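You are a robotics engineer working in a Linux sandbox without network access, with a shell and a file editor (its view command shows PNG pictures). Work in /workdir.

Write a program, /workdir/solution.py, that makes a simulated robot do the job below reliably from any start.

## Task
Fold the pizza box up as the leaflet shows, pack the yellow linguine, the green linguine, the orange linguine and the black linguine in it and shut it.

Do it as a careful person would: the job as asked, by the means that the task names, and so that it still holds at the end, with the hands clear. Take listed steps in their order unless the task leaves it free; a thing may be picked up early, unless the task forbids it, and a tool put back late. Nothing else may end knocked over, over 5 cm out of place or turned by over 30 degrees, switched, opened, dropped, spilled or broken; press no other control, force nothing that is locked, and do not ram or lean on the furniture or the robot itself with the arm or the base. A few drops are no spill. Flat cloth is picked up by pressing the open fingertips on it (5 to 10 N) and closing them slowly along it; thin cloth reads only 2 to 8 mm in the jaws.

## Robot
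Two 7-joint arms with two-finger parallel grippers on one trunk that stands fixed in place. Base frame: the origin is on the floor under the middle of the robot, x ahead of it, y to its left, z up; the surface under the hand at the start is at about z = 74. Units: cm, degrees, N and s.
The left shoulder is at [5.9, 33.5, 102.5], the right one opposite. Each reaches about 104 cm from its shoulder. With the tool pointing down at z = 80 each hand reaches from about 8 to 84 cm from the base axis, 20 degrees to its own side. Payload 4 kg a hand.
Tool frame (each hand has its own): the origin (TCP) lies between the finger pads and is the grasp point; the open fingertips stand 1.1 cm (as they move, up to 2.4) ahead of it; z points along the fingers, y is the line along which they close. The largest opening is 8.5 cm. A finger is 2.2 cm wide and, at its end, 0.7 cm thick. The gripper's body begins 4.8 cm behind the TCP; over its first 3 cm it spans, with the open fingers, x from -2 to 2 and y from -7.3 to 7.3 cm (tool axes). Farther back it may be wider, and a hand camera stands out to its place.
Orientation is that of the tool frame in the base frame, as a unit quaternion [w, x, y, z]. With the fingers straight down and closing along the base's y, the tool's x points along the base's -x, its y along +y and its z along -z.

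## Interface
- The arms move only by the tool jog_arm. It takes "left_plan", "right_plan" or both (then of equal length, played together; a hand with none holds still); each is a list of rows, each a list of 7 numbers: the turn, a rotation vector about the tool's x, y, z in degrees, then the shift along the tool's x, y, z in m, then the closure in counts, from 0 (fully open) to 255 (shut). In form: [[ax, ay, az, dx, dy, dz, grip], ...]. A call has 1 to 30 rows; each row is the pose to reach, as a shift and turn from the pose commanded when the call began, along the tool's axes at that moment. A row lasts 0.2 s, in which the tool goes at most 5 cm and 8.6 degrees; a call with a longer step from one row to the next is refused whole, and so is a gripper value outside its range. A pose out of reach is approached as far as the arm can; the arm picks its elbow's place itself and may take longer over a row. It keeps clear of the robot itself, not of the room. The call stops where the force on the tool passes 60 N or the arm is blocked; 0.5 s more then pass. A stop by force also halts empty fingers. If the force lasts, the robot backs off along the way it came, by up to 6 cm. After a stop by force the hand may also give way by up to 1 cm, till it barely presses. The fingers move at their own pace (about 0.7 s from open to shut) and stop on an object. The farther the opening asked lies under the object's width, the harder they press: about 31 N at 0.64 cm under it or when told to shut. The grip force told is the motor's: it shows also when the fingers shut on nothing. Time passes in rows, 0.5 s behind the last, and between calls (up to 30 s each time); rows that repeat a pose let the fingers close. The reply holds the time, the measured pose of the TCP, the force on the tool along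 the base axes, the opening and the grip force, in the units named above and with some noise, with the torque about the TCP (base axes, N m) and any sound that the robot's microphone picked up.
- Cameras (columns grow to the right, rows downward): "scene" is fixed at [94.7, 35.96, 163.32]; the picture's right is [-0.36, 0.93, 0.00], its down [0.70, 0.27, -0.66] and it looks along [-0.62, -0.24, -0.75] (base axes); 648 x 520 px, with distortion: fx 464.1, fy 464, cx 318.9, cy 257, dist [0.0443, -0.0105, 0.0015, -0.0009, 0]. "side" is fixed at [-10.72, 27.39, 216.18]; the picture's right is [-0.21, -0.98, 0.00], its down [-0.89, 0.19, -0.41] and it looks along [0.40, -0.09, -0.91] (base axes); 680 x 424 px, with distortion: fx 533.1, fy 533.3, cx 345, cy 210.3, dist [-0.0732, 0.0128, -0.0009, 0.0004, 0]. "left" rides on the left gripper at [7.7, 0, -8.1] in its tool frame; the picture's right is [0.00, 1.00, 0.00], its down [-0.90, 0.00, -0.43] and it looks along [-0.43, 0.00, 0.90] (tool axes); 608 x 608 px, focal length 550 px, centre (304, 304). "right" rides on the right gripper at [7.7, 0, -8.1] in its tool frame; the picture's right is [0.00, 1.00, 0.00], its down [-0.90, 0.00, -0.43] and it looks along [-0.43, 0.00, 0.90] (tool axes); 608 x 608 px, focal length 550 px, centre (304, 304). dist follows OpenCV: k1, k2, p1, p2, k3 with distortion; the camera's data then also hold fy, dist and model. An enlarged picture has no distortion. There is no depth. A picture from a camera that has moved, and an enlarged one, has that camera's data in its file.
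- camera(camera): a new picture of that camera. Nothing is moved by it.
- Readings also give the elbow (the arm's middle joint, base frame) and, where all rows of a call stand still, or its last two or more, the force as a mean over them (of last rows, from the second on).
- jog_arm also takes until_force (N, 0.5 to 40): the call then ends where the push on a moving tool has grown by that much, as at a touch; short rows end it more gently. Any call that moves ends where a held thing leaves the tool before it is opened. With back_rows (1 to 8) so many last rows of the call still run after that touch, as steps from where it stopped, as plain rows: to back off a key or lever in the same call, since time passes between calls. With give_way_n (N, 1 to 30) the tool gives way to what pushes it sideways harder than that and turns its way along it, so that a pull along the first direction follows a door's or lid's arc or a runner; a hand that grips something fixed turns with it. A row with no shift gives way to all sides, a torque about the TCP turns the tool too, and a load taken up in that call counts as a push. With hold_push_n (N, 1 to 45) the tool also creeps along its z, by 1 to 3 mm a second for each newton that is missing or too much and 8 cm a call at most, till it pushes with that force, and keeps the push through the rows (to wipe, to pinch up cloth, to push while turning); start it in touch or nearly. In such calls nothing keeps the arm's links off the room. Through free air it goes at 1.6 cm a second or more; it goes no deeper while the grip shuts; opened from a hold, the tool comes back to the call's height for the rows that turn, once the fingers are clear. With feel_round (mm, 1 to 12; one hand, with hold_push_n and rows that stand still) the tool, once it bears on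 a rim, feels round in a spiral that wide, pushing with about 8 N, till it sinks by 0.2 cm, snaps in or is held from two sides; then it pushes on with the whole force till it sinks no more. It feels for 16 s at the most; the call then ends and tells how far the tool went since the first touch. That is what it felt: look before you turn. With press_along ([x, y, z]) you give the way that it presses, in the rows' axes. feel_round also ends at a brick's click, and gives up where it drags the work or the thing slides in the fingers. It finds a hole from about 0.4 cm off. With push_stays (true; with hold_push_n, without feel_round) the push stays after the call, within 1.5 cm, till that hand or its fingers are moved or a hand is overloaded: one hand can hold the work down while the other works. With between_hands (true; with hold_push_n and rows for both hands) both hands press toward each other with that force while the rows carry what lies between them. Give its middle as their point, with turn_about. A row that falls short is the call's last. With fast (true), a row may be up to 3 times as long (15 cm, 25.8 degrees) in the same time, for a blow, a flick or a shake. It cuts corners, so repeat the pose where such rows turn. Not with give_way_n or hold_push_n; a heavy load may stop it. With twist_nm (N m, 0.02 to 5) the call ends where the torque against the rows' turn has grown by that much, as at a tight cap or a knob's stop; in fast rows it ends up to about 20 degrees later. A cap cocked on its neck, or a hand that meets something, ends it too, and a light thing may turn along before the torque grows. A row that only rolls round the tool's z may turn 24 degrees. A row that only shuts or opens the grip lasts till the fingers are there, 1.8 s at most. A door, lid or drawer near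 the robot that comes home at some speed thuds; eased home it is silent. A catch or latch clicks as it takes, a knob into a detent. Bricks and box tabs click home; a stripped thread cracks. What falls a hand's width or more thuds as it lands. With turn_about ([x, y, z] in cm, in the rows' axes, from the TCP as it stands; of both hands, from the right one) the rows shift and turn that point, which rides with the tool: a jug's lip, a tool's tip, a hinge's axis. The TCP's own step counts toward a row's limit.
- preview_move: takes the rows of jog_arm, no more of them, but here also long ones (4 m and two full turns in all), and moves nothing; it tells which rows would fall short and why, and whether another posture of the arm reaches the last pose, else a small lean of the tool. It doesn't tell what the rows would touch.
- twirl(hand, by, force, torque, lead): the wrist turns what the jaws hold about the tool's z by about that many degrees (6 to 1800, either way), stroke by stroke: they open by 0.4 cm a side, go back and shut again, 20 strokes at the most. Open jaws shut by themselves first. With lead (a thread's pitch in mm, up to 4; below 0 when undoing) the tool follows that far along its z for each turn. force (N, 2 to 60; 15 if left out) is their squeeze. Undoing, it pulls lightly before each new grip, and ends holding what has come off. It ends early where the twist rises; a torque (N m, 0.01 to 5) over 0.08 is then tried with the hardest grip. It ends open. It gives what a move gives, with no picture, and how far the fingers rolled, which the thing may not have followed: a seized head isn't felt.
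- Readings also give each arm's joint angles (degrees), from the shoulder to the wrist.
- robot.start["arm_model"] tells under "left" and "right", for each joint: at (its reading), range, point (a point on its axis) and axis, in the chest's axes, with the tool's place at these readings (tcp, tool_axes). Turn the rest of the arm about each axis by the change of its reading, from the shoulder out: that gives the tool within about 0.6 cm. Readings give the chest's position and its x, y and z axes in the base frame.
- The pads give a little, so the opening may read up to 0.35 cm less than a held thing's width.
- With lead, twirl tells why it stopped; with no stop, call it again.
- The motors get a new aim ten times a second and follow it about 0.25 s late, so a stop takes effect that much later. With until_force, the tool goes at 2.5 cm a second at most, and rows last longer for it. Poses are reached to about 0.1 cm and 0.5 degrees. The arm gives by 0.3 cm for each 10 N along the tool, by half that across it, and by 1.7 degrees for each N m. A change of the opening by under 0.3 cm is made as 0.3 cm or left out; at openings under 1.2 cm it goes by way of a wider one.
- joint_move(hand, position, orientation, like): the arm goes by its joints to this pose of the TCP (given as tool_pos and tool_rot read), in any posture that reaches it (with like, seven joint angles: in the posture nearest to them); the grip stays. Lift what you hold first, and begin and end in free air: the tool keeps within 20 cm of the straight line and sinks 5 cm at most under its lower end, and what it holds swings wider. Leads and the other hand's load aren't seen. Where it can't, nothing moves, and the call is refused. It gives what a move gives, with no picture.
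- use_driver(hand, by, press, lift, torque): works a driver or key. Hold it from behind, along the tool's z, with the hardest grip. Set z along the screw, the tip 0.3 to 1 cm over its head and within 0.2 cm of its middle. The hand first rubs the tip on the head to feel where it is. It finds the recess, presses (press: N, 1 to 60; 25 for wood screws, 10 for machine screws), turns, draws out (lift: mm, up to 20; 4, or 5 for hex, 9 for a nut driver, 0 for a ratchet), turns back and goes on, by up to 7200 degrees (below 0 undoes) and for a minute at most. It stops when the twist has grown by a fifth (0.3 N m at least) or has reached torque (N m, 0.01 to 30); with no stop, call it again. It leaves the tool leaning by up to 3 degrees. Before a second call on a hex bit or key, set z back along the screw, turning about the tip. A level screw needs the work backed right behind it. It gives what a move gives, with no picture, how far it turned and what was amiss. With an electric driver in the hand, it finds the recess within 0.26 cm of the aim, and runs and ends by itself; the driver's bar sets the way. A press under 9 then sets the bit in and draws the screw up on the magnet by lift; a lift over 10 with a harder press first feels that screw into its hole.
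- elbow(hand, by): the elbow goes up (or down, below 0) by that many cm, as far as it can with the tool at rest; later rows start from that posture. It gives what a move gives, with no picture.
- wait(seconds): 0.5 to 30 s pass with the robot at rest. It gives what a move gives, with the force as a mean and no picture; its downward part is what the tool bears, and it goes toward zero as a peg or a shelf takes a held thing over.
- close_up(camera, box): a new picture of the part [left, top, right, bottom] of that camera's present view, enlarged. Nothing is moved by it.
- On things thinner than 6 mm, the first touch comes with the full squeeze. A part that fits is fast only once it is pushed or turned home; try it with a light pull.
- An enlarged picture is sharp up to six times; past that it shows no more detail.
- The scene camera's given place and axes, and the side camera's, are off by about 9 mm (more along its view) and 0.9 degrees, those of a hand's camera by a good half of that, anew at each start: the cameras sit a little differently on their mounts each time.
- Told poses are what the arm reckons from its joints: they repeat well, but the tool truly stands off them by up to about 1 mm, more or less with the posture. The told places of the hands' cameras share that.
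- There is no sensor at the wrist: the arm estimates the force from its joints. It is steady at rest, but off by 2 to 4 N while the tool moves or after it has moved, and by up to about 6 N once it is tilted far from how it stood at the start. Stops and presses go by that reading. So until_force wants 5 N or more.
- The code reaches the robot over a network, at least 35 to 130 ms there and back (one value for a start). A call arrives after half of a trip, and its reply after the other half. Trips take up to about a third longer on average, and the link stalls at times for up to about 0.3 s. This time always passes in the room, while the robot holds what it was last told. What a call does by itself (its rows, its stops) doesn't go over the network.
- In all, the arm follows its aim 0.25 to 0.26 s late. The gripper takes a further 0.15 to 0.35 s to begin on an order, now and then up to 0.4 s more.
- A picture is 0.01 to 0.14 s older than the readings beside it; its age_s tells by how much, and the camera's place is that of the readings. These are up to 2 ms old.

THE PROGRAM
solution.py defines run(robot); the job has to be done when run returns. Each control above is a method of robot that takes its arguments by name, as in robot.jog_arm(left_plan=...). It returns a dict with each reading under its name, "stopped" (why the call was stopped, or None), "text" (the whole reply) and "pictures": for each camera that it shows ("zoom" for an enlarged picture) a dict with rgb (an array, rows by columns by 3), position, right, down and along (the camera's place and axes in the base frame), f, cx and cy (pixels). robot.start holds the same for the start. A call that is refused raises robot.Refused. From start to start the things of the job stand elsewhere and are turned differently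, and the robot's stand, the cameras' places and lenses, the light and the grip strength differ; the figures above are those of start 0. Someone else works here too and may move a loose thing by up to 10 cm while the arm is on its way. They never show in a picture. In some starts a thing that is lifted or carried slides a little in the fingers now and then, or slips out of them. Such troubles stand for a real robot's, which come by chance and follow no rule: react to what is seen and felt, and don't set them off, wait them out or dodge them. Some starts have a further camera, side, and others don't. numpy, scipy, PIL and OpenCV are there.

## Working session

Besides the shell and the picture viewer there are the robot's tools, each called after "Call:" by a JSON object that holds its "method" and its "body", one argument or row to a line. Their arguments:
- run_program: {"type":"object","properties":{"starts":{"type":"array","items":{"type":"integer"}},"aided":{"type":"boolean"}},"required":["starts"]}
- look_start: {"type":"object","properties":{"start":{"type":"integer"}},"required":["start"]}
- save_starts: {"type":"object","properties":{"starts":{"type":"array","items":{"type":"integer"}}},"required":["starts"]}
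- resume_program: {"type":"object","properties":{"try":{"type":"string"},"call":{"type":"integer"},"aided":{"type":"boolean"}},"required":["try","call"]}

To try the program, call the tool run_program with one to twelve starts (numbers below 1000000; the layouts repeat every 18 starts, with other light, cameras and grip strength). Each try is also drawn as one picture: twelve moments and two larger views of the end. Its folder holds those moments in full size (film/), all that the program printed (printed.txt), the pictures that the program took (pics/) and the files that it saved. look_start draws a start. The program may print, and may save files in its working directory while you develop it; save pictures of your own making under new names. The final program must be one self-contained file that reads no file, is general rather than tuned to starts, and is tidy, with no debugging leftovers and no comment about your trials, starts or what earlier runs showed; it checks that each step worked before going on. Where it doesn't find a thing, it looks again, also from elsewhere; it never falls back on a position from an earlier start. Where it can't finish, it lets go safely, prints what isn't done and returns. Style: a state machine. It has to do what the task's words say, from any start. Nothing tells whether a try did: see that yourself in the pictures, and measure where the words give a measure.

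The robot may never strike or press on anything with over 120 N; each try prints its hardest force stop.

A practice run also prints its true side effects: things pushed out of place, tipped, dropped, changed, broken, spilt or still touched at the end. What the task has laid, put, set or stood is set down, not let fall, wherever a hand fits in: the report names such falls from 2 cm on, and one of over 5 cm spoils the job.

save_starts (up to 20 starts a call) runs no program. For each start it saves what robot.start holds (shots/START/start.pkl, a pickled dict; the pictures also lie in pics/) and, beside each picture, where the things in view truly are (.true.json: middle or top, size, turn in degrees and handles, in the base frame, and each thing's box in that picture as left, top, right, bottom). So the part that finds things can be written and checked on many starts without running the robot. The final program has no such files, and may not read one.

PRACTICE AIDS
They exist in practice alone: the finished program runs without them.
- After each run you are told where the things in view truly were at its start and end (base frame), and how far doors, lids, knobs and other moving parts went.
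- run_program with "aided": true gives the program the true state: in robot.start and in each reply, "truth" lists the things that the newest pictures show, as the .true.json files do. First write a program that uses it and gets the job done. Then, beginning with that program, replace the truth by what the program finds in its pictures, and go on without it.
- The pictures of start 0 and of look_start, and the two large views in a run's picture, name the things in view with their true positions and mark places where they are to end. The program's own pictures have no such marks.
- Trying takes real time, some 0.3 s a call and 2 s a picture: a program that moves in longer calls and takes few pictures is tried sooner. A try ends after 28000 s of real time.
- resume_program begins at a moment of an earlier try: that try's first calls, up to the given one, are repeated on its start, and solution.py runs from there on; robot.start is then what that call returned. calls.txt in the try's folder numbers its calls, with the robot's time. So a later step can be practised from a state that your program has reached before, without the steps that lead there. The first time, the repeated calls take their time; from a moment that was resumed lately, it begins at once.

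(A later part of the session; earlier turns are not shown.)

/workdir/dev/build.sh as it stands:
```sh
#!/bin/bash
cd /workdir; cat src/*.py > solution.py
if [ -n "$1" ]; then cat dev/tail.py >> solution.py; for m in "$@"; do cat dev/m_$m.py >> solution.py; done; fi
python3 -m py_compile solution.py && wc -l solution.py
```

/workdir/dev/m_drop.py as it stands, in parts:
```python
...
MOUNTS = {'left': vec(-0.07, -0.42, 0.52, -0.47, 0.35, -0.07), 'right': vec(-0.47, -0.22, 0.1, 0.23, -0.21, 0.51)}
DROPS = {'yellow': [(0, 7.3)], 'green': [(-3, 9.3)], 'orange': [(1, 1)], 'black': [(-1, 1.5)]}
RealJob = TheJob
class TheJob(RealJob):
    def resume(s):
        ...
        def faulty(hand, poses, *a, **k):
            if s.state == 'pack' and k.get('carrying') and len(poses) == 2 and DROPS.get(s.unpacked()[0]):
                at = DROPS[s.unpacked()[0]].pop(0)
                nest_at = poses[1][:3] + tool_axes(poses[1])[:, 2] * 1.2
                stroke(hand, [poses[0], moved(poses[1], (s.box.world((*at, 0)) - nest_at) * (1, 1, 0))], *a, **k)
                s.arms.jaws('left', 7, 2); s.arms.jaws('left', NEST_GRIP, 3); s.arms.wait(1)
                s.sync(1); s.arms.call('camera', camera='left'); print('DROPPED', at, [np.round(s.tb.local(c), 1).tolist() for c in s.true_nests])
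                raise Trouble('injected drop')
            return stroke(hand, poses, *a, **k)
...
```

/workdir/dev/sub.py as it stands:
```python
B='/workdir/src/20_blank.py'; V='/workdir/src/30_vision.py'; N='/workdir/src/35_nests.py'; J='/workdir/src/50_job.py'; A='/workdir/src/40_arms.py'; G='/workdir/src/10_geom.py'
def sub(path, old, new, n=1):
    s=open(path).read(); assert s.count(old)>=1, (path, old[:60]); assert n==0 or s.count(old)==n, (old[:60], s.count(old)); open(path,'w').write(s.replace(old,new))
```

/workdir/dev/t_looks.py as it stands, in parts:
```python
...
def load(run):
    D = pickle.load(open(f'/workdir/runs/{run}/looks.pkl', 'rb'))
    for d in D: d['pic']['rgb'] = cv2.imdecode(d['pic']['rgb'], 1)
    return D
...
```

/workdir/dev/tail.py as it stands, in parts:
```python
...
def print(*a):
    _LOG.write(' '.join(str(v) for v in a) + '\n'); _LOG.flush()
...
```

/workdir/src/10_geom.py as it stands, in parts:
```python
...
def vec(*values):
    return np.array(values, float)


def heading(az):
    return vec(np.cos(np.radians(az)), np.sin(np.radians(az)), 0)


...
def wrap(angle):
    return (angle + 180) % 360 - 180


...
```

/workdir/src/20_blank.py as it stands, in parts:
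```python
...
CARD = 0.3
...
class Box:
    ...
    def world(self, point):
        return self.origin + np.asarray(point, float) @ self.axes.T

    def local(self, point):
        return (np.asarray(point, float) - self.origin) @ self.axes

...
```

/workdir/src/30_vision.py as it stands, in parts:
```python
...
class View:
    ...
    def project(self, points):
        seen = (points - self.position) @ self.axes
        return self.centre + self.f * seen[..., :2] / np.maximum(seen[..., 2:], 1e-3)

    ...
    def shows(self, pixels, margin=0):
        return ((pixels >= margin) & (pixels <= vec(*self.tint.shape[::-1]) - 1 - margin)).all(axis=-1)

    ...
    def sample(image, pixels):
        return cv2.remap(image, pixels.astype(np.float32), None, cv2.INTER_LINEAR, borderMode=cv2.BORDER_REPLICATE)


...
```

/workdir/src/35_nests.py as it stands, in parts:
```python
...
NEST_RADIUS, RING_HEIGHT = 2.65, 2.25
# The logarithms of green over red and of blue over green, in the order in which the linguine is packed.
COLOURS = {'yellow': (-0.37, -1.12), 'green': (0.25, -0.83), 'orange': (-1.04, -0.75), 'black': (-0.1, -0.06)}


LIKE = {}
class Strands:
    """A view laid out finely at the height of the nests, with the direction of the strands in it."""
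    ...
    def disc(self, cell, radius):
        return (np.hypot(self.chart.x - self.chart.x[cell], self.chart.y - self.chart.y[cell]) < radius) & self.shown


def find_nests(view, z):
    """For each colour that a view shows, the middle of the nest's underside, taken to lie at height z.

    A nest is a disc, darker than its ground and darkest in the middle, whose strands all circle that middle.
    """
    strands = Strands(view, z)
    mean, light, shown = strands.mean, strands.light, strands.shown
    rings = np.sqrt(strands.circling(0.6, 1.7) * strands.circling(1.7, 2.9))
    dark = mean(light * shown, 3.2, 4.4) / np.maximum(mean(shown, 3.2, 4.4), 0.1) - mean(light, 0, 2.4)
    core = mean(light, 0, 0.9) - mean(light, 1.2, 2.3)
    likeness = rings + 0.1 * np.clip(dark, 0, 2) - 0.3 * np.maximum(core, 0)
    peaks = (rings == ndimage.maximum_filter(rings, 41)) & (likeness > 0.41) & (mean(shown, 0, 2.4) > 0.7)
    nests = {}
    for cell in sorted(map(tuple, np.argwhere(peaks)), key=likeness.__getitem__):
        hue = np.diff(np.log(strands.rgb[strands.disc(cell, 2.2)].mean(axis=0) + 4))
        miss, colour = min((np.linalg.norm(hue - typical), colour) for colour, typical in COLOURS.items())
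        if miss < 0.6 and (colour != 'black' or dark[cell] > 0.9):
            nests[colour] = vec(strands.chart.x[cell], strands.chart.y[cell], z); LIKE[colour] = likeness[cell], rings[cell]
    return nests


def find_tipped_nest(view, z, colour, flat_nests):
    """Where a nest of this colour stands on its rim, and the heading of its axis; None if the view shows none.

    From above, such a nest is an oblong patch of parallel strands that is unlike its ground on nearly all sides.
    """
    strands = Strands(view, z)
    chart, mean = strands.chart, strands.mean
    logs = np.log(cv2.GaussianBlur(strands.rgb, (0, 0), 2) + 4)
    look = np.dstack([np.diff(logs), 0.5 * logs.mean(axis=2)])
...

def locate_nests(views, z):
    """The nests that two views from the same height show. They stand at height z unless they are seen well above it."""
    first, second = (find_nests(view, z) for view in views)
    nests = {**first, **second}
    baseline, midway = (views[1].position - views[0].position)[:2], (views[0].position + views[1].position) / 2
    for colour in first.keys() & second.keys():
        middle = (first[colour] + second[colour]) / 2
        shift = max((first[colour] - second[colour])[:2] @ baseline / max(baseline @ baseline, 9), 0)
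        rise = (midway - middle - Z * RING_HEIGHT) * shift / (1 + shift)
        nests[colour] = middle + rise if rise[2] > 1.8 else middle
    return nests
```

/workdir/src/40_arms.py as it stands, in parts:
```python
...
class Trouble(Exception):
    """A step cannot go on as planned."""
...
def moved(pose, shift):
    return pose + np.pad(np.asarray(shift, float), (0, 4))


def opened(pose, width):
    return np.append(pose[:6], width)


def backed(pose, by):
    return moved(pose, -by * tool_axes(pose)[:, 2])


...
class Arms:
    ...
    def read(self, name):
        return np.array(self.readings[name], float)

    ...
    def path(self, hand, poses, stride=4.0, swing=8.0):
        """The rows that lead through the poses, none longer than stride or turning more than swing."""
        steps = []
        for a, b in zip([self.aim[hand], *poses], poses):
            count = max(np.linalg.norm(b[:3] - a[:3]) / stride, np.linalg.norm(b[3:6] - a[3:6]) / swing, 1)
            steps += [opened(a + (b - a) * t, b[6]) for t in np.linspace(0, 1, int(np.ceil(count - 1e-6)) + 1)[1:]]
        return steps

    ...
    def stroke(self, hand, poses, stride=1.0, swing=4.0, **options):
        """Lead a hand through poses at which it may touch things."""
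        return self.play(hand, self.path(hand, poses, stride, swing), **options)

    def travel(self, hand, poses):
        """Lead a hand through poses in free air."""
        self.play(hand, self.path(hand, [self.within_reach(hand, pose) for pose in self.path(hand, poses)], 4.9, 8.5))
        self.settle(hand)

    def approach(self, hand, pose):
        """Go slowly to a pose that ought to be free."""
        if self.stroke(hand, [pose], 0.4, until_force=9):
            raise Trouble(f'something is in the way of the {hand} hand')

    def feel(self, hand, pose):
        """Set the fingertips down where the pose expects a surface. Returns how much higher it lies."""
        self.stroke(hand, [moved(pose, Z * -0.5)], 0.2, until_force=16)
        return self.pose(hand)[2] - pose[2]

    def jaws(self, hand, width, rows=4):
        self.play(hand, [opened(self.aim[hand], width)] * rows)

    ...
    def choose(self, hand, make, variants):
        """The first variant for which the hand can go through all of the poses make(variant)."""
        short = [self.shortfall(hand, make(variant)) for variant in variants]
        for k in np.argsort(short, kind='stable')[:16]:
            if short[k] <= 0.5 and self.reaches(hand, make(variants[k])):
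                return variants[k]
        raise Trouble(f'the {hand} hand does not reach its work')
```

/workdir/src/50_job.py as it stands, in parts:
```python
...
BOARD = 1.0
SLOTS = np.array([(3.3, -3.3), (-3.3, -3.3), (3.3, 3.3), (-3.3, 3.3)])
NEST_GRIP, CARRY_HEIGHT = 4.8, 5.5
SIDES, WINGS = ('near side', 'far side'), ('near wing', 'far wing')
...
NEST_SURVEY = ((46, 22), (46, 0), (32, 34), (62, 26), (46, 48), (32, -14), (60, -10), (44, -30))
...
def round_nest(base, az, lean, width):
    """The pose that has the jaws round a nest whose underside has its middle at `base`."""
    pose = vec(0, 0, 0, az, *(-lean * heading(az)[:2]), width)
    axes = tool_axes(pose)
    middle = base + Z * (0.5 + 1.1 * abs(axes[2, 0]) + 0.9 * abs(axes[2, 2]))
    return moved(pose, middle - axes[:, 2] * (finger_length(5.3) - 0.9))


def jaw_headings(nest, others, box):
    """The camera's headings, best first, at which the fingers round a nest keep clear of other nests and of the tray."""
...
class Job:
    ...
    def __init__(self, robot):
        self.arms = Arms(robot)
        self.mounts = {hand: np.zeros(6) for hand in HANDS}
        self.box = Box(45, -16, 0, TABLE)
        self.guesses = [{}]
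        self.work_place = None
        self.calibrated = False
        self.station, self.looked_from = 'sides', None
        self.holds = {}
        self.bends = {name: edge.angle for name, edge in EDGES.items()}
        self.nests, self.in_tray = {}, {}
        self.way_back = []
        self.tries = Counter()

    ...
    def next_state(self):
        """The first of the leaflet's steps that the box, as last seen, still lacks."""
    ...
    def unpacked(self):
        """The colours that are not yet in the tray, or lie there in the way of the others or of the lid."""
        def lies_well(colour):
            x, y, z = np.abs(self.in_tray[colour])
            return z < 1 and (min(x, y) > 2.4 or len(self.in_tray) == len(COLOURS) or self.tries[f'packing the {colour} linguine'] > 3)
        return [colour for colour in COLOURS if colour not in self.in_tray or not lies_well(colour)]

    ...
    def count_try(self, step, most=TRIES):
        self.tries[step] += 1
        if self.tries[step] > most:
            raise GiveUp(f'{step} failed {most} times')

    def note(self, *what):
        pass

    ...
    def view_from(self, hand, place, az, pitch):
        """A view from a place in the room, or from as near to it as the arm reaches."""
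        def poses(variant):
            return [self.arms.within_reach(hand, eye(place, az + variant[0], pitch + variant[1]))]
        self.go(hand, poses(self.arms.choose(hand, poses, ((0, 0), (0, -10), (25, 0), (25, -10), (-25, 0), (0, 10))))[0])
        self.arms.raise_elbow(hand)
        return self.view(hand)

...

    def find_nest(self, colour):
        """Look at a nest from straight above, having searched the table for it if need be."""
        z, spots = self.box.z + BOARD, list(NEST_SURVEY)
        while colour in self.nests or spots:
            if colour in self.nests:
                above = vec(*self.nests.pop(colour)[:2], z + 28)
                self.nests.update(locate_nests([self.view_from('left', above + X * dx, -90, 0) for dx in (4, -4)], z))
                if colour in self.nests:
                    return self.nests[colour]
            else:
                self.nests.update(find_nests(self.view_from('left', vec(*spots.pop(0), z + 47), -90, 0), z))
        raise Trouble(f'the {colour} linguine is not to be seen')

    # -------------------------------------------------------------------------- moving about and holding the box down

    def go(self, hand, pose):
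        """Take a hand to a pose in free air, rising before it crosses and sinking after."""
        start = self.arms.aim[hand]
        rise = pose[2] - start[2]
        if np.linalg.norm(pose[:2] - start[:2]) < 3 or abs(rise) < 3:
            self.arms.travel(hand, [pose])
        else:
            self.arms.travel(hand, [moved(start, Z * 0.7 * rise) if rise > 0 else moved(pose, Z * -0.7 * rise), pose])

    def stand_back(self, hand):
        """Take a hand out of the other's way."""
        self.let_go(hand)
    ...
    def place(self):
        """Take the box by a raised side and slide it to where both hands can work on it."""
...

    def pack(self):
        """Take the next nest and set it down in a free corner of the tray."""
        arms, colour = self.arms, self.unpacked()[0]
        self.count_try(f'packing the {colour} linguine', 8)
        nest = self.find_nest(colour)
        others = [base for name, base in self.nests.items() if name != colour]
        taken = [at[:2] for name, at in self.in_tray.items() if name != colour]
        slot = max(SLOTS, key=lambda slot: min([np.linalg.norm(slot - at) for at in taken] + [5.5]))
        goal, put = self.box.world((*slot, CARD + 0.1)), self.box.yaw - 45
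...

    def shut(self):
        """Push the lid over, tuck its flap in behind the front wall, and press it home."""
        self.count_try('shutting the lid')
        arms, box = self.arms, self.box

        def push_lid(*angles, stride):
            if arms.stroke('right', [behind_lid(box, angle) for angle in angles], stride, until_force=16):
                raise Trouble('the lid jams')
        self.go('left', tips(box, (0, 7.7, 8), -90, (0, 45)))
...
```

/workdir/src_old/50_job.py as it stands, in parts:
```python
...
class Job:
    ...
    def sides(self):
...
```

```bash
cd /workdir && python3 - <<'E'
import re
p = 'src/35_nests.py'; s = open(p).read()
s = s.replace("LIKE = {}\n", "").replace("; LIKE[colour] = likeness[cell], rings[cell]", "")
s = s.replace('''COLOURS = {'yellow': (-0.37, -1.12), 'green': (0.25, -0.83), 'orange': (-1.04, -0.75), 'black': (-0.1, -0.06)}
''', '''COLOURS = {'yellow': (-0.37, -1.12), 'green': (0.25, -0.83), 'orange': (-1.04, -0.75), 'black': (-0.1, -0.06)}
# The same for a nest's rim, which is paler than its shaded inside.
RIM_COLOURS = {'yellow': (-0.17, -0.9), 'green': (0.2, -0.78), 'orange': (-0.6, -0.98), 'black': (-0.08, -0.03)}
''')
i = s.index('def find_tipped_nest')
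s = s[:i] + '''def locate_nests(views, z):
    """The nests that both of two views from the same height show. They stand at height z unless they are seen well above it."""
    first, second = (find_nests(view, z) for view in views)
    baseline, midway = (views[1].position - views[0].position)[:2], (views[0].position + views[1].position) / 2
    nests = {}
    for colour in first.keys() & second.keys():
        middle = (first[colour] + second[colour]) / 2
        shift = max((first[colour] - second[colour])[:2] @ baseline / max(baseline @ baseline, 9), 0)
        rise = (midway - middle - Z * RING_HEIGHT) * shift / (1 + shift)
        nests[colour] = middle + rise if rise[2] > 1.8 else middle
    return nests


def find_tipped_nest(view, z, colour):
    """Where a nest of this colour stands on its rim, and the heading of its axis; None if the view shows none.

    From above, such a nest is an oblong patch of parallel strands that is unlike its ground on nearly all sides.
    """
    strands = Strands(view, z)
    chart, mean = strands.chart, strands.mean
    logs = np.log(cv2.GaussianBlur(strands.rgb, (0, 0), 2) + 4)
    look = np.dstack([np.diff(logs), 0.5 * logs.mean(axis=2) * (colour == 'black')])
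    inner = mean(look, 0, 1.3)
    unlike = np.sort([np.linalg.norm(inner - np.roll(look, (38 * heading(az)[:2]).astype(int), (0, 1)), axis=2)
                      for az in range(0, 360, 30)], axis=0)[3]
    grain = mean(strands.grain[0], 0, 1.8) + 1j * mean(strands.grain[1], 0, 1.8)
    likeness = np.tanh(unlike / 0.4) * np.abs(grain) * (mean(strands.shown, 0, 3) > 0.9) * (inner[..., 2] < 2.15)
    likeness *= np.linalg.norm((inner[..., :2] - RIM_COLOURS[colour]) * (2, 1), axis=2) < 0.42
    peaks = (likeness == ndimage.maximum_filter(likeness, 41)) & (likeness > 0.2)
    for cell in sorted(map(tuple, np.argwhere(peaks)), key=likeness.__getitem__, reverse=True):
        alike = (np.linalg.norm(look - inner[cell], axis=2) < 0.6 * unlike[cell]) & strands.disc(cell, 5)
        patches = ndimage.label(ndimage.binary_opening(ndimage.binary_closing(alike, iterations=4), iterations=5))[0]
        points = np.array([chart.x[patches == patches[cell]], chart.y[patches == patches[cell]]])
        width, length = 3.7 * np.sqrt(np.linalg.eigvalsh(np.cov(points)))
        if width > 2.6 and 3.9 < length < 6.6:
            return vec(*points.mean(axis=1), z), np.angle(grain[cell], deg=True) / 2
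    return None
'''
open(p, 'w').write(s)
E
cat > dev/t_edge.py <<'E'
import sys; sys.path.insert(0, '/workdir/dev'); from t_looks import *
def sets():
    for r in ('061_start36', '061_start38', '061_start43', '061_start46'):
        D = load(r); T = dict(zip(COLOURS, np.array(D[-1]['nests'])))
        if r[-2:] == '38': T.pop('orange')
        for k, d in enumerate(D):
            if d['tag'] == 'edge': yield r, k, d, T
    D = load('060_start49')
    for k in range(22, 34):
        if D[k]['hand'] == 'left': yield '060_start49', k, D[k], {'green': vec(35.0, -11.8, 76.5)}
    for r in ('059_start50', '059_start52', '058_start45'):
        D = load(r)
        for k in [k for k, d in enumerate(D) if d['tag'] == 'pack'][:8]: yield r, k, D[k], {}
AZ = {}; miss = []; neg = []; n = 0; err = []
for r, k, d, T in sets():
    v = mk(d); flat = find_nests(v, 75)
    for c in COLOURS:
        if c in flat and c not in T: continue
        o = find_tipped_nest(v, 74.5, c); t = T.get(c, vec(0, 0, 0)); px = v.project(t[None]); off = np.linalg.norm(v.position[:2] - t[:2])
        hit = o and np.linalg.norm((o[0] - t)[:2]) < 2
        if hit and off < 7: AZ.setdefault(r[-2:] + c[0], []).append(round(o[1]) % 180); err.append(round(np.linalg.norm((o[0] - t)[:2]), 1))
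        if v.shows(px, 70)[0] and v.sample(v.free, px[None])[0, 0] > 0.5 and c in T:
            n += 1
            if not hit: miss.append(f'{r[-2:]}.{k}{c[0]}@{v.position[2]:.0f}/{off:.0f}')
        if o and not hit: neg.append(f'{r[-2:]}.{k}{c[0]}@{v.position[2]:.0f}({o[0][0]:.0f},{o[0][1]:.0f})')
print(n, 'miss', *miss); print('neg', *neg[:40], len(neg)); print(AZ); print(*sorted(err)[-8:])
E
cat > dev/t_pairs.py <<'E'
import sys; sys.path.insert(0, '/workdir/dev'); from t_looks import *
n = 0; bad = []
for r in sorted(glob.glob('/workdir/runs/05[789]_*')):
    D = load(r.split('/')[-1]); P = [(k, d) for k, d in enumerate(D) if d['tag'] == 'pack']
    for (k, a), (_, b) in zip(P, P[1:]):
        pa, pb = np.array(a['pic']['position']), np.array(b['pic']['position'])
        if abs(pa[2] - pb[2]) < 2 and 100 < pa[2] < 113 and np.linalg.norm(pa - pb) < 10:
            A, B = find_nests(mk(a), 75), find_nests(mk(b), 75); mid = (pa + pb) / 2
            for c, p in {**A, **B}.items():
                if np.linalg.norm((p - mid)[:2]) < 7:
                    n += 1
                    if c not in A or c not in B: bad.append(f'{r[-11:]}.{k}{c[0]}@{pa[2]:.0f}')
print(n, bad)
E
(OMP_NUM_THREADS=1 python3 dev/t_pairs.py > /tmp/pairs.txt 2>&1 &) ; OMP_NUM_THREADS=1 python3 dev/t_edge.py 2>&1 | cut -c1-1500; sleep 45; cat /tmp/pairs.txt | cut -c1-1000
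```

```text
81 miss 36.22o@121/13 38.23b@122/21 43.21b@122/17
neg 36.22o@121(58,16) 36.23y@121(34,-4) 36.24o@121(62,-6) 36.28y@103(37,38) 36.29y@102(37,38) 36.30y@103(34,-4) 36.33y@102(34,-4) 38.23b@122(17,-34) 38.26o@103(68,-4) 43.21o@122(66,16) 43.25b@122(23,-23) 43.27b@103(23,14) 43.32o@103(64,9) 46.21o@121(68,11) 46.23b@121(21,-24) 46.27b@102(27,-5) 46.31b@102(28,-22) 49.22o@109(42,-26) 49.23o@109(42,-26) 49.27y@122(35,-12) 49.30y@121(58,63) 49.30o@121(58,63) 49.31o@122(42,-26) 49.32o@122(43,-25) 49.33o@122(42,-26) 50.81o@110(44,-24) 52.78o@104(53,14) 52.79o@93(48,12) 52.80o@111(50,-27) 52.81o@111(50,-27) 45.75o@93(38,10) 45.76o@110(50,-28) 45.76b@110(57,-38) 45.77o@110(50,-28) 34
{'36y': [46, 50], '36g': [88, 85], '36o': [68, 69], '36b': [64, 64], '38b': [44, 45, 47], '38y': [28, 29, 29], '38g': [35, 38], '43y': [96, 92], '43g': [28, 33], '43o': [48, 51], '43b': [53, 53], '46b': [84, 85, 89], '46y': [22, 15], '46g': [32, 28, 28], '46o': [9, 12], '49g': [94]}
0.4 0.4 0.4 0.4 0.6 0.6 0.6 0.7
227 []
```

```bash
cd /workdir && PYTHONPATH=dev python3 - <<'E'
from sub import *
sub(N, "def find_tipped_nest(view, z, colour):", "def find_tipped_nest(view, z, colour, others):")
sub(N, """        if width > 2.6 and 3.9 < length < 6.6:
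            return vec(*points.mean(axis=1), z), np.angle(grain[cell], deg=True) / 2
""", """        middle = vec(*points.mean(axis=1), z)
        if width > 2.6 and 3.9 < length < 6.6 and all(np.linalg.norm((middle - other)[:2]) > 3 for other in others):
            return middle, np.angle(grain[cell], deg=True) / 2
""")
s = open(J).read()
i, j = s.index("    def find_nest(self, colour):"), s.index("    # -------------------------------------------------------------------------- moving about")
s = s[:i] + '''    def find_nest(self, colour):
        """Look at a nest from straight above, having searched the table for it if need be.

        Returns its place, and the heading of its axis if it stands on its rim.
        """
        z = self.box.z + BOARD
        for spot in (None, *NEST_SURVEY):
            if spot:
                view = self.view_from('left', vec(*spot, z + 47), -90, 0)
                self.nests.update(find_nests(view, z))
                tipped = colour not in self.nests and find_tipped_nest(view, z, colour, self.nests.values())
                if tipped:
                    self.nests[colour] = tipped[0]
            if colour in self.nests:
                above = vec(*self.nests.pop(colour)[:2], z + 28)
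                views = [self.view_from('left', above + X * dx, -90, 0) for dx in (4, -4)]
                self.nests.update(locate_nests(views, z))
                if colour in self.nests:
                    return self.nests[colour], None
                first, second = (find_tipped_nest(view, z, colour, self.nests.values()) for view in views)
                if first and second and np.linalg.norm(first[0] - second[0]) < 2:
                    self.nests[colour] = (first[0] + second[0]) / 2
                    return self.nests[colour], first[1] + wrap(2 * (second[1] - first[1])) / 4
        raise Trouble(f'the {colour} linguine is not to be seen')

''' + s[j:]
i, j = s.index("    def pack(self):"), s.index("    def shut(self):")
s = s[:i] + '''    def grip_nest(self, colour, down, up):
        """Shut the jaws gently on a nest, and note the way back in case it cannot be brought to its place."""
        self.arms.jaws('left', NEST_GRIP)
        self.note('gripped', 'left')
        if not NEST_GRIP + 0.12 < self.arms.width('left') < 6:
            self.arms.jaws('left', 7.6)
            raise Trouble(f'the jaws missed the {colour} linguine')
        self.way_back = [up, opened(down, NEST_GRIP)]

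    def set_nest_down(self, colour, way, low):
        arms = self.arms
        try:
            arms.stroke('left', way, 2.5, 8, carrying=True)
            if arms.stroke('left', [low], 0.4, until_force=6, carrying=True) and arms.aim['left'][2] > low[2] + 2.2:
                raise Trouble(f'something is in the way of the {colour} linguine')
        finally:
            self.nests[colour] = backed(arms.aim['left'], -1.2)[:3]
        self.note('low', 'left')
        self.way_back = []
        arms.jaws('left', 6.3, 3)

    def lay_flat(self, colour, nest, axis):
        """Take a nest that has fallen onto its rim, and turn it over where it first stood."""
        home = self.homes.get(colour, nest)

        def poses(variant):
            pick, put, (lean, turned) = variant

            def at(z, width):
                return round_nest(vec(*nest[:2], self.box.z + z), pick, lean, width)
            low = round_nest(home, put, turned, NEST_GRIP)
            return [at(8, 7.6), at(1.2, 7.6), at(7.2, NEST_GRIP), moved(low, Z * 6), low, opened(moved(low, Z * 9), 6.3)]
        picks = sorted((wrap(axis + flip + 70) - 70 for flip in (0, 180)), key=lambda az: abs(az + 70))
        variants = [(pick, put, both) for both in ((0, 50), (-10, 45), (10, 58)) for pick in picks for put in (-90, -45, -135, 0)]
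        over, down, up, across, low, away = poses(self.arms.choose('left', poses, variants))
        self.go('left', over)
        self.arms.approach('left', down)
        self.grip_nest(colour, down, up)
        self.set_nest_down(colour, [up, across], low)
        self.arms.travel('left', [away])

    def carry_path(self, nest, goal):
        """The places of a nest's underside on its way to over its goal: just high enough for the walls, and lower inside."""
        track = np.linspace(nest, goal, int(np.linalg.norm(goal - nest) / 2.4) + 2)
        track[:, 2] = self.box.z + np.interp(np.abs(self.box.local(track)[:, :2]).max(axis=1), (3.5, 7), (4.8, 5.6))
        track[:3, 2] = np.maximum(track[:3, 2], nest[2] + 1)
        return track

    def pack(self):
        """Take the next nest and set it down in a free corner of the tray."""
        arms, colour = self.arms, self.unpacked()[0]
        self.count_try(f'packing the {colour} linguine', 8)
        nest, axis = self.find_nest(colour)
        if axis is not None:
            self.note(f'tipped {colour} {np.round(nest, 1)} {axis:.0f}')
            self.lay_flat(colour, nest, axis)
            return 'pack'
        others = [base for name, base in self.nests.items() if name != colour]
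        taken = [at[:2] for name, at in self.in_tray.items() if name != colour]
        slot = max(SLOTS, key=lambda slot: min([np.linalg.norm(slot - at) for at in taken] + [5.5]))
        goal, put = self.box.world((*slot, CARD + 0.1)), self.box.yaw - 45
        track = self.carry_path(nest, goal)

        def poses(variant):
            pick, lean = variant
            carried = [round_nest(base, az, lean, NEST_GRIP) for base, az in zip(track, np.linspace(pick, put, len(track)))]
            return [round_nest(nest + Z * 5, pick, lean, 7.6), round_nest(nest, pick, lean, 7.6), *carried,
                    round_nest(goal, put, lean, NEST_GRIP), round_nest(goal + Z * 9, put, lean, 6.3)]
        variants = [(az, lean) for lean in (0, 10, -7, 20, -14, 30, 38) for az in jaw_headings(nest, others, self.box)[::2]]
        over, down, *way, low, away = poses(arms.choose('left', poses, variants))
        self.go('left', over)
        seen = find_nests(self.view('left'), nest[2])
        self.note(f'{colour} {np.round(nest, 1)} {np.round(seen.get(colour, nest * 0) - nest, 1)}')
        if colour not in seen or np.linalg.norm(seen[colour] - nest) > 1.5:
            self.nests.update(seen)
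            return 'pack'
        arms.approach('left', down)
        ground = arms.feel('left', moved(down, Z * -(1.1 + BOARD))) - BOARD
        down = moved(down, Z * ground * (ground > -BOARD - 0.35))
        arms.stroke('left', [down] * 2)
        self.note(f'ground {ground:.2f}', 'left')
        self.grip_nest(colour, down, way[0])
        self.homes.setdefault(colour, nest)
        self.set_nest_down(colour, way, low)
        arms.travel('left', [away])
        self.look('tray')
        return self.next_state()

''' + s[j:]
s = s.replace("self.nests, self.in_tray = {}, {}", "self.nests, self.homes, self.in_tray = {}, {}, {}").replace("NEST_GRIP, CARRY_HEIGHT = 4.8, 5.5", "NEST_GRIP = 4.8")
open(J, 'w').write(s)
s = open('dev/m_drop.py').read()
s = s.replace("len(poses) == 2 and", "len(poses) > 2 and").replace("poses[1]", "poses[-1]").replace("* (1, 1, 0))]", "* (1, 1, 0) + Z * 0.7)]")
s = s.replace("'yellow': [(0, 7.3)], 'green': [(-3, 9.3)], 'orange': [(1, 1)], 'black': [(-1, 1.5)]", "'yellow': [(2, 8.3)], 'green': [(-3, 9.3)], 'orange': [(1, 0)], 'black': [(0, 6.5)]")
open('dev/m_drop.py', 'w').write(s)
E
dev/build.sh real drop
```

```text
1792 solution.py
```

Call:
{"method": "resume_program", "body": {
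  "try": "059_start49",
  "call": 555,
  "aided": true
}}

```text
start 49: the program ran to its end; ended at 1428 s after 442 calls; force stops 0; side effects: linguine was let fall 4 cm into its place; picture: runs/062_start49/film.png
truly, at the start (base frame, cm): pizza box middle [34.5, -23.1, 74.1], turned 180.0 degrees; linguine middle [27.5, 19.0, 76.5], turned -77.0 degrees; pizza box inside top [34.5, -23.2, 74.3], turned 180.0 degrees; linguine middle [29.5, 10.7, 76.5], turned -7.0 degrees; linguine middle [36.5, 21.1, 76.5], turned 63.0 degrees; linguine middle [38.5, 12.8, 76.5], turned 133.0 degrees; pizza box left front ear middle [44.9, -12.1, 74.1], turned to -0.0 degrees (shut 90.0, open 0.0); pizza box left side middle [44.8, -23.1, 74.1], turned to 0.0 degrees (shut 90.0, open 0.0); thumb nut middle [58.5, 25.0, 77.3], turned 90.0 degrees; pizza box leaflet middle [69.1, -33.3, 87.3], turned -85.0 degrees; thumb nut middle [58.5, 31.0, 77.3], turned 90.0 degrees; press spindle middle [65.5, 28.0, 78.2], turned 90.0 degrees; pizza box front wall middle [34.6, -12.2, 74.1], turned to -0.0 degrees (shut 90.0, open 0.0); pizza box wall top middle [34.6, -9.7, 74.1], turned to -0.0 degrees (shut 90.0, open 0.0); press piston middle [50.5, 32.5, 75.4], turned 90.0 degrees; pizza box left back ear middle [44.8, -33.9, 74.1], turned to 0.0 degrees (shut 90.0, open 0.0)
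truly, at the end (base frame, cm): pizza box middle [39.2, -22.2, 74.1], turned -178.0 degrees; pizza box inside top [39.2, -22.4, 74.3], turned -178.0 degrees; linguine middle [42.1, -18.9, 75.8], turned -40.0 degrees; linguine middle [34.4, -20.9, 75.8], turned 150.0 degrees; pizza box lid middle [39.2, -22.7, 78.1], turned to 92.1 degrees (shut 90.0, open 0.0); pizza box wall top middle [39.0, -13.9, 78.5], turned to 85.0 degrees (shut 90.0, open 0.0); pizza box left lid wing middle [47.0, -22.2, 76.5], turned to 87.5 degrees (shut 90.0, open 0.0); pizza box left side middle [47.4, -22.0, 76.3], turned to 89.3 degrees (shut 90.0, open 0.0); pizza box left front ear middle [44.4, -13.7, 76.3], turned to 89.5 degrees (shut 90.0, open 0.0); pizza box inner wall middle [39.0, -14.2, 76.4], turned to 95.5 degrees (shut 90.0, open 0.0); pizza box lid flap middle [39.0, -14.5, 76.1], turned to 86.4 degrees (shut 90.0, open 0.0); pizza box front wall middle [38.9, -13.5, 76.3], turned to 89.4 degrees (shut 90.0, open 0.0); pizza box left back ear middle [45.2, -30.4, 76.3], turned to 89.6 degrees (shut 90.0, open 0.0); pizza box right lid wing middle [31.5, -22.7, 76.5], turned to 87.5 degrees (shut 90.0, open 0.0); pizza box back wall middle [39.5, -30.9, 76.3], turned to 90.1 degrees (shut 90.0, open 0.0); pizza box right side middle [31.1, -22.5, 76.3], turned to 89.3 degrees (shut 90.0, open 0.0)
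truly, parts that move: pizza box left front ear turns from 90 (shut) to 0 (open) degrees: -0 at the start, -0 to 89.6 on the way, 89.5 at the end; pizza box left side turns from 90 (shut) to 0 (open) degrees: 0 at the start, 0 to 89.3 on the way, 89.3 at the end; pizza box front wall turns from 90 (shut) to 0 (open) degrees: -0 at the start, -0 to 90.7 on the way, 89.4 at the end; pizza box wall top turns from 90 (shut) to 0 (open) degrees: -0 at the start, -0 to 85 on the way, 85 at the end; pizza box left back ear turns from 90 (shut) to 0 (open) degrees: 0 at the start, 0 to 89.6 on the way, 89.6 at the end; pizza box lid flap turns from 90 (shut) to 0 (open) degrees: 79.3 at the start, 79.3 to 115.2 on the way, 86.4 at the end; pizza box lid turns from 90 (shut) to 0 (open) degrees: 2.5 at the start, 1.7 to 92.1 on the way, 92.1 at the end; pizza box right side turns from 90 (shut) to 0 (open) degrees: 88.3 at the start, 88.3 to 89.5 on the way, 89.3 at the end
```

```bash
cd /workdir && grep -vE '^(   J|at #|survey|== (rec|find)|look|TROUBLE inj|  PREV)' runs/062_start49/log.txt | cut -c1-150 | head -80
```

```text
resume [ 35.1 -19.9  99.2 -88.8  -0.7  28.6   8.5] [ 40.2 -58.9  96.6  91.4   1.  -30.3   0. ]
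== pack #4 [ 39.1 -22.5   2.1]
yellow [27.4 18.9 75. ] [ 0.1 -0.1  0. ] #16 t=846 FS=89 NS=88 FFE=90 NFE=90 FBE=84 NBE=84 FW=90 WT=76 IW=103 BW=39 L=2 FWg=84 NWg=84 F=79
  STOP stopped in row 3 (left hand): the held thing left the tool; the commanded pose is now the measured one
ground 0.06 #20 t=853  |l [-10.1,41.8,2.4] F[1,-2,0] w7.68 f0
gripped #21 t=855  |l [-10.2,41.7,1.8] F[1,-1,1] w5.21 f12
DROPPED (2, 8.3) [[3.0, 10.5, 2.5], [-8.5, 33.5, 2.5], [-1.1, 43.7, 2.5], [0.6, 35.3, 2.5]]
tray lid 41 {}
== pack #51 [ 39.  -22.7   1.9]
tipped yellow [ 41.5 -12.1  75. ] 90 #57 t=894 
gripped #61 t=902  |l [2.8,10.5,1.8] F[1,-1,1] w5.21 f14
low #63 t=910  |l [-10.7,41.4,3.2] F[3,-1,1] w5.21 f14
== pack #65 [ 39.  -22.7   1.9]
yellow [28.7 20.2 75. ] [-0.1  0.1  0. ] #74 t=922 
  STOP stopped in row 2 (left hand): the held thing left the tool; the commanded pose is now the measured one
ground -0.12 #78 t=930  |l [-8.8,43.2,2.2] F[0,-1,0] w7.72 f0
gripped #79 t=932  |l [-8.7,43.3,1.6] F[0,-1,0] w5.16 f14
low #81 t=940  |l [3.4,-3.4,1.0] F[2,-2,2] w5.16 f14
tray lid 41 {'y': [3.3, -3.3, 0.3]}
== pack #92 [ 39.1 -22.7   1.9]
green [29.5 10.5 75. ] [-1.   4.5  0. ] #101 t=960 
== pack #101 [ 39.1 -22.7   1.9]
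green [28. 18. 75.] [0.  0.2 0. ] #110 t=968 
ground 0.05 #113 t=976  |l [-9.7,41.2,2.0] F[1,-2,0] w7.68 f0
gripped #114 t=978  |l [-9.7,41.2,1.4] F[1,-1,1] w5.16 f11
DROPPED (-3, 9.3) [[3.3, -3.4, 1.8], [-4.3, 11.1, 2.5], [-1.1, 43.7, 2.5], [0.6, 35.2, 2.5]]
tray lid 40 {'y': [3.3, -3.2, 0.3]}
== pack #146 [ 39.  -22.7   1.9]
tipped green [ 34.4 -11.6  75. ] 84 #152 t=1018 
gripped #156 t=1026  |l [-4.1,11.3,1.7] F[2,-2,1] w5.04 f6
low #158 t=1034  |l [-10.1,40.7,2.7] F[3,-2,0] w5.08 f6
== pack #160 [ 39.  -22.7   1.9]
green [28.9 18.7 75. ] [-0.1  0.1  0. ] #171 t=1046 
ground 0.06 #174 t=1054  |l [-8.7,41.8,2.0] F[0,-1,0] w7.63 f0
gripped #175 t=1056  |l [-8.7,41.8,1.4] F[0,-1,1] w5.08 f6
TROUBLE something is in the way of the green linguine ['pack', 'set_nest_down']
tray lid 38 {'y': [3.3, -3.1, 0.3]}
== place #203 [ 42.  -36.    7.2]
slid #209 t=1115  |r [-8.1,-0.0,2.0] F[0,-2,-1] w0.29 f34
TROUBLE the left hand does not reach its work ['place', 'look', 'view_from', 'choose']
tray lid 37 {'y': [3.3, -3.1, 0.3]}
== pack #246 [ 39.2 -22.5   1.9]
green [28.5 18.7 75. ] [0.  0.1 0. ] #264 t=1163 
ground -0.13 #267 t=1170  |l [-9.3,41.6,2.0] F[1,-2,0] w7.63 f0
gripped #268 t=1172  |l [-9.3,41.5,1.3] F[1,-2,0] w5.08 f6
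low #270 t=1180  |l [-3.2,-3.2,1.0] F[1,-2,1] w5.08 f6
tray lid 38 {'y': [3.3, -3.1, 0.3], 'g': [-3.3, -3.3, 0.3]}
== pack #280 [ 39.2 -22.5   1.8]
orange [36.5 21.  75. ] [0.1 0.1 0. ] #289 t=1197 
ground 0.08 #292 t=1204  |l [-1.4,43.5,2.0] F[0,-1,-1] w7.63 f0
gripped #293 t=1206  |l [-1.4,43.5,1.4] F[1,-1,-1] w5.16 f10
DROPPED (1, 0) [[3.4, -3.3, 1.8], [-3.3, -3.4, 1.8], [0.3, 2.5, 2.8], [0.5, 35.1, 2.5]]
tray lid 39 {'y': [3.3, -3.1, 0.3], 'g': [-3.3, -3.3, 0.3]}
== pack #326 [ 39.2 -22.5   1.8]
tipped orange [ 39.1 -20.2  75. ] -61 #332 t=1248 
gripped #336 t=1256  |l [-0.1,2.3,1.7] F[2,0,2] w5.08 f6
low #338 t=1264  |l [-1.4,42.8,2.8] F[4,-1,-2] w5.04 f9
== pack #340 [ 39.2 -22.5   1.8]
orange [36.2 22.5 75. ] [-0.   0.2  0. ] #351 t=1275 
ground 0.07 #354 t=1283  |l [-1.6,45.0,2.0] F[1,-1,-1] w7.68 f0
gripped #355 t=1285  |l [-1.6,45.0,1.4] F[1,-1,-1] w5.21 f14
low #357 t=1293  |l [3.0,3.2,0.7] F[0,-1,3] w5.21 f13
tray lid 36 {'y': [3.4, -3.1, 0.3], 'g': [-3.2, -3.3, 0.3], 'o': [3.0, 3.3, 0.3]}
== pack #366 [ 39.1 -22.5   1.8]
black [38.4 12.6 75. ] [0.2 0.  0. ] #375 t=1308 
ground 0.09 #378 t=1316  |l [0.3,35.1,2.0] F[1,0,0] w7.63 f0
gripped #379 t=1317  |l [0.3,35.1,1.4] F[1,0,0] w5.16 f13
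DROPPED (0, 6.5) [[3.4, -3.3, 1.8], [-3.3, -3.4, 1.8], [3.0, 3.2, 1.8], [-4.7, 1.5, 1.8]]
tray lid 37 {'y': [3.3, -3.1, 0.3], 'b': [-4.7, 1.7, 0.3], 'g': [-3.2, -3.3, 0.3], 'o': [3.0, 3.4, 0.3]}
== shut #408 [ 39.1 -22.5   1.8]
142 #418 t=1384 L=51 NWg=87 |r [-0.0,1.6,12.4] F[2,-2,3] w0.0 f29
166 #421 t=1390 L=75 |r [0.0,3.9,8.0] F[0,-1,4] w0.0 f29
tucked #422 t=1393 F=111 |l [0.1,7.9,5.9] F[4,3,-2] w0.0 f29
171 #423 t=1394 L=81 F=115 |r [0.0,4.0,7.2] F[-1,-4,11] w0.0 f29
183 #426 t=1405 L=92 F=88 |r [0.0,4.4,4.6] F[0,0,11] w0.0 f29
on top #432 t=1419  |l [-0.0,7.9,4.7] F[-1,3,11] w0.0 f29
seated #433 t=1422 WT=85 IW=96 F=86 |l [-0.0,7.9,4.6] F[-3,5,26] w0.0 f29
tray lid 182 {'y': [3.3, -3.1, 0.3], 'b': [-4.7, 1.7, 0.3], 'g': [-3.2, -3.3, 0.3], 'o': [3.0, 3.4, 0.3]}
== finish #442 [ 39.2 -22.4   1.8]
the box is folded up, packed and shut
```

```bash
cd /workdir && ls && wc -l src/* && ls runs | tail -5
```

```text
__pycache__
dev
m.jpg
m.png
m0.jpg
m1.jpg
m2.jpg
m2.png
m3.jpg
pics
runs
shots
solution.py
src
src_old
start0
   49 src/10_geom.py
  137 src/20_blank.py
  328 src/30_vision.py
   95 src/35_nests.py
  209 src/40_arms.py
  849 src/50_job.py
 1667 total
061_start36
061_start38
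061_start43
061_start46
062_start49
```

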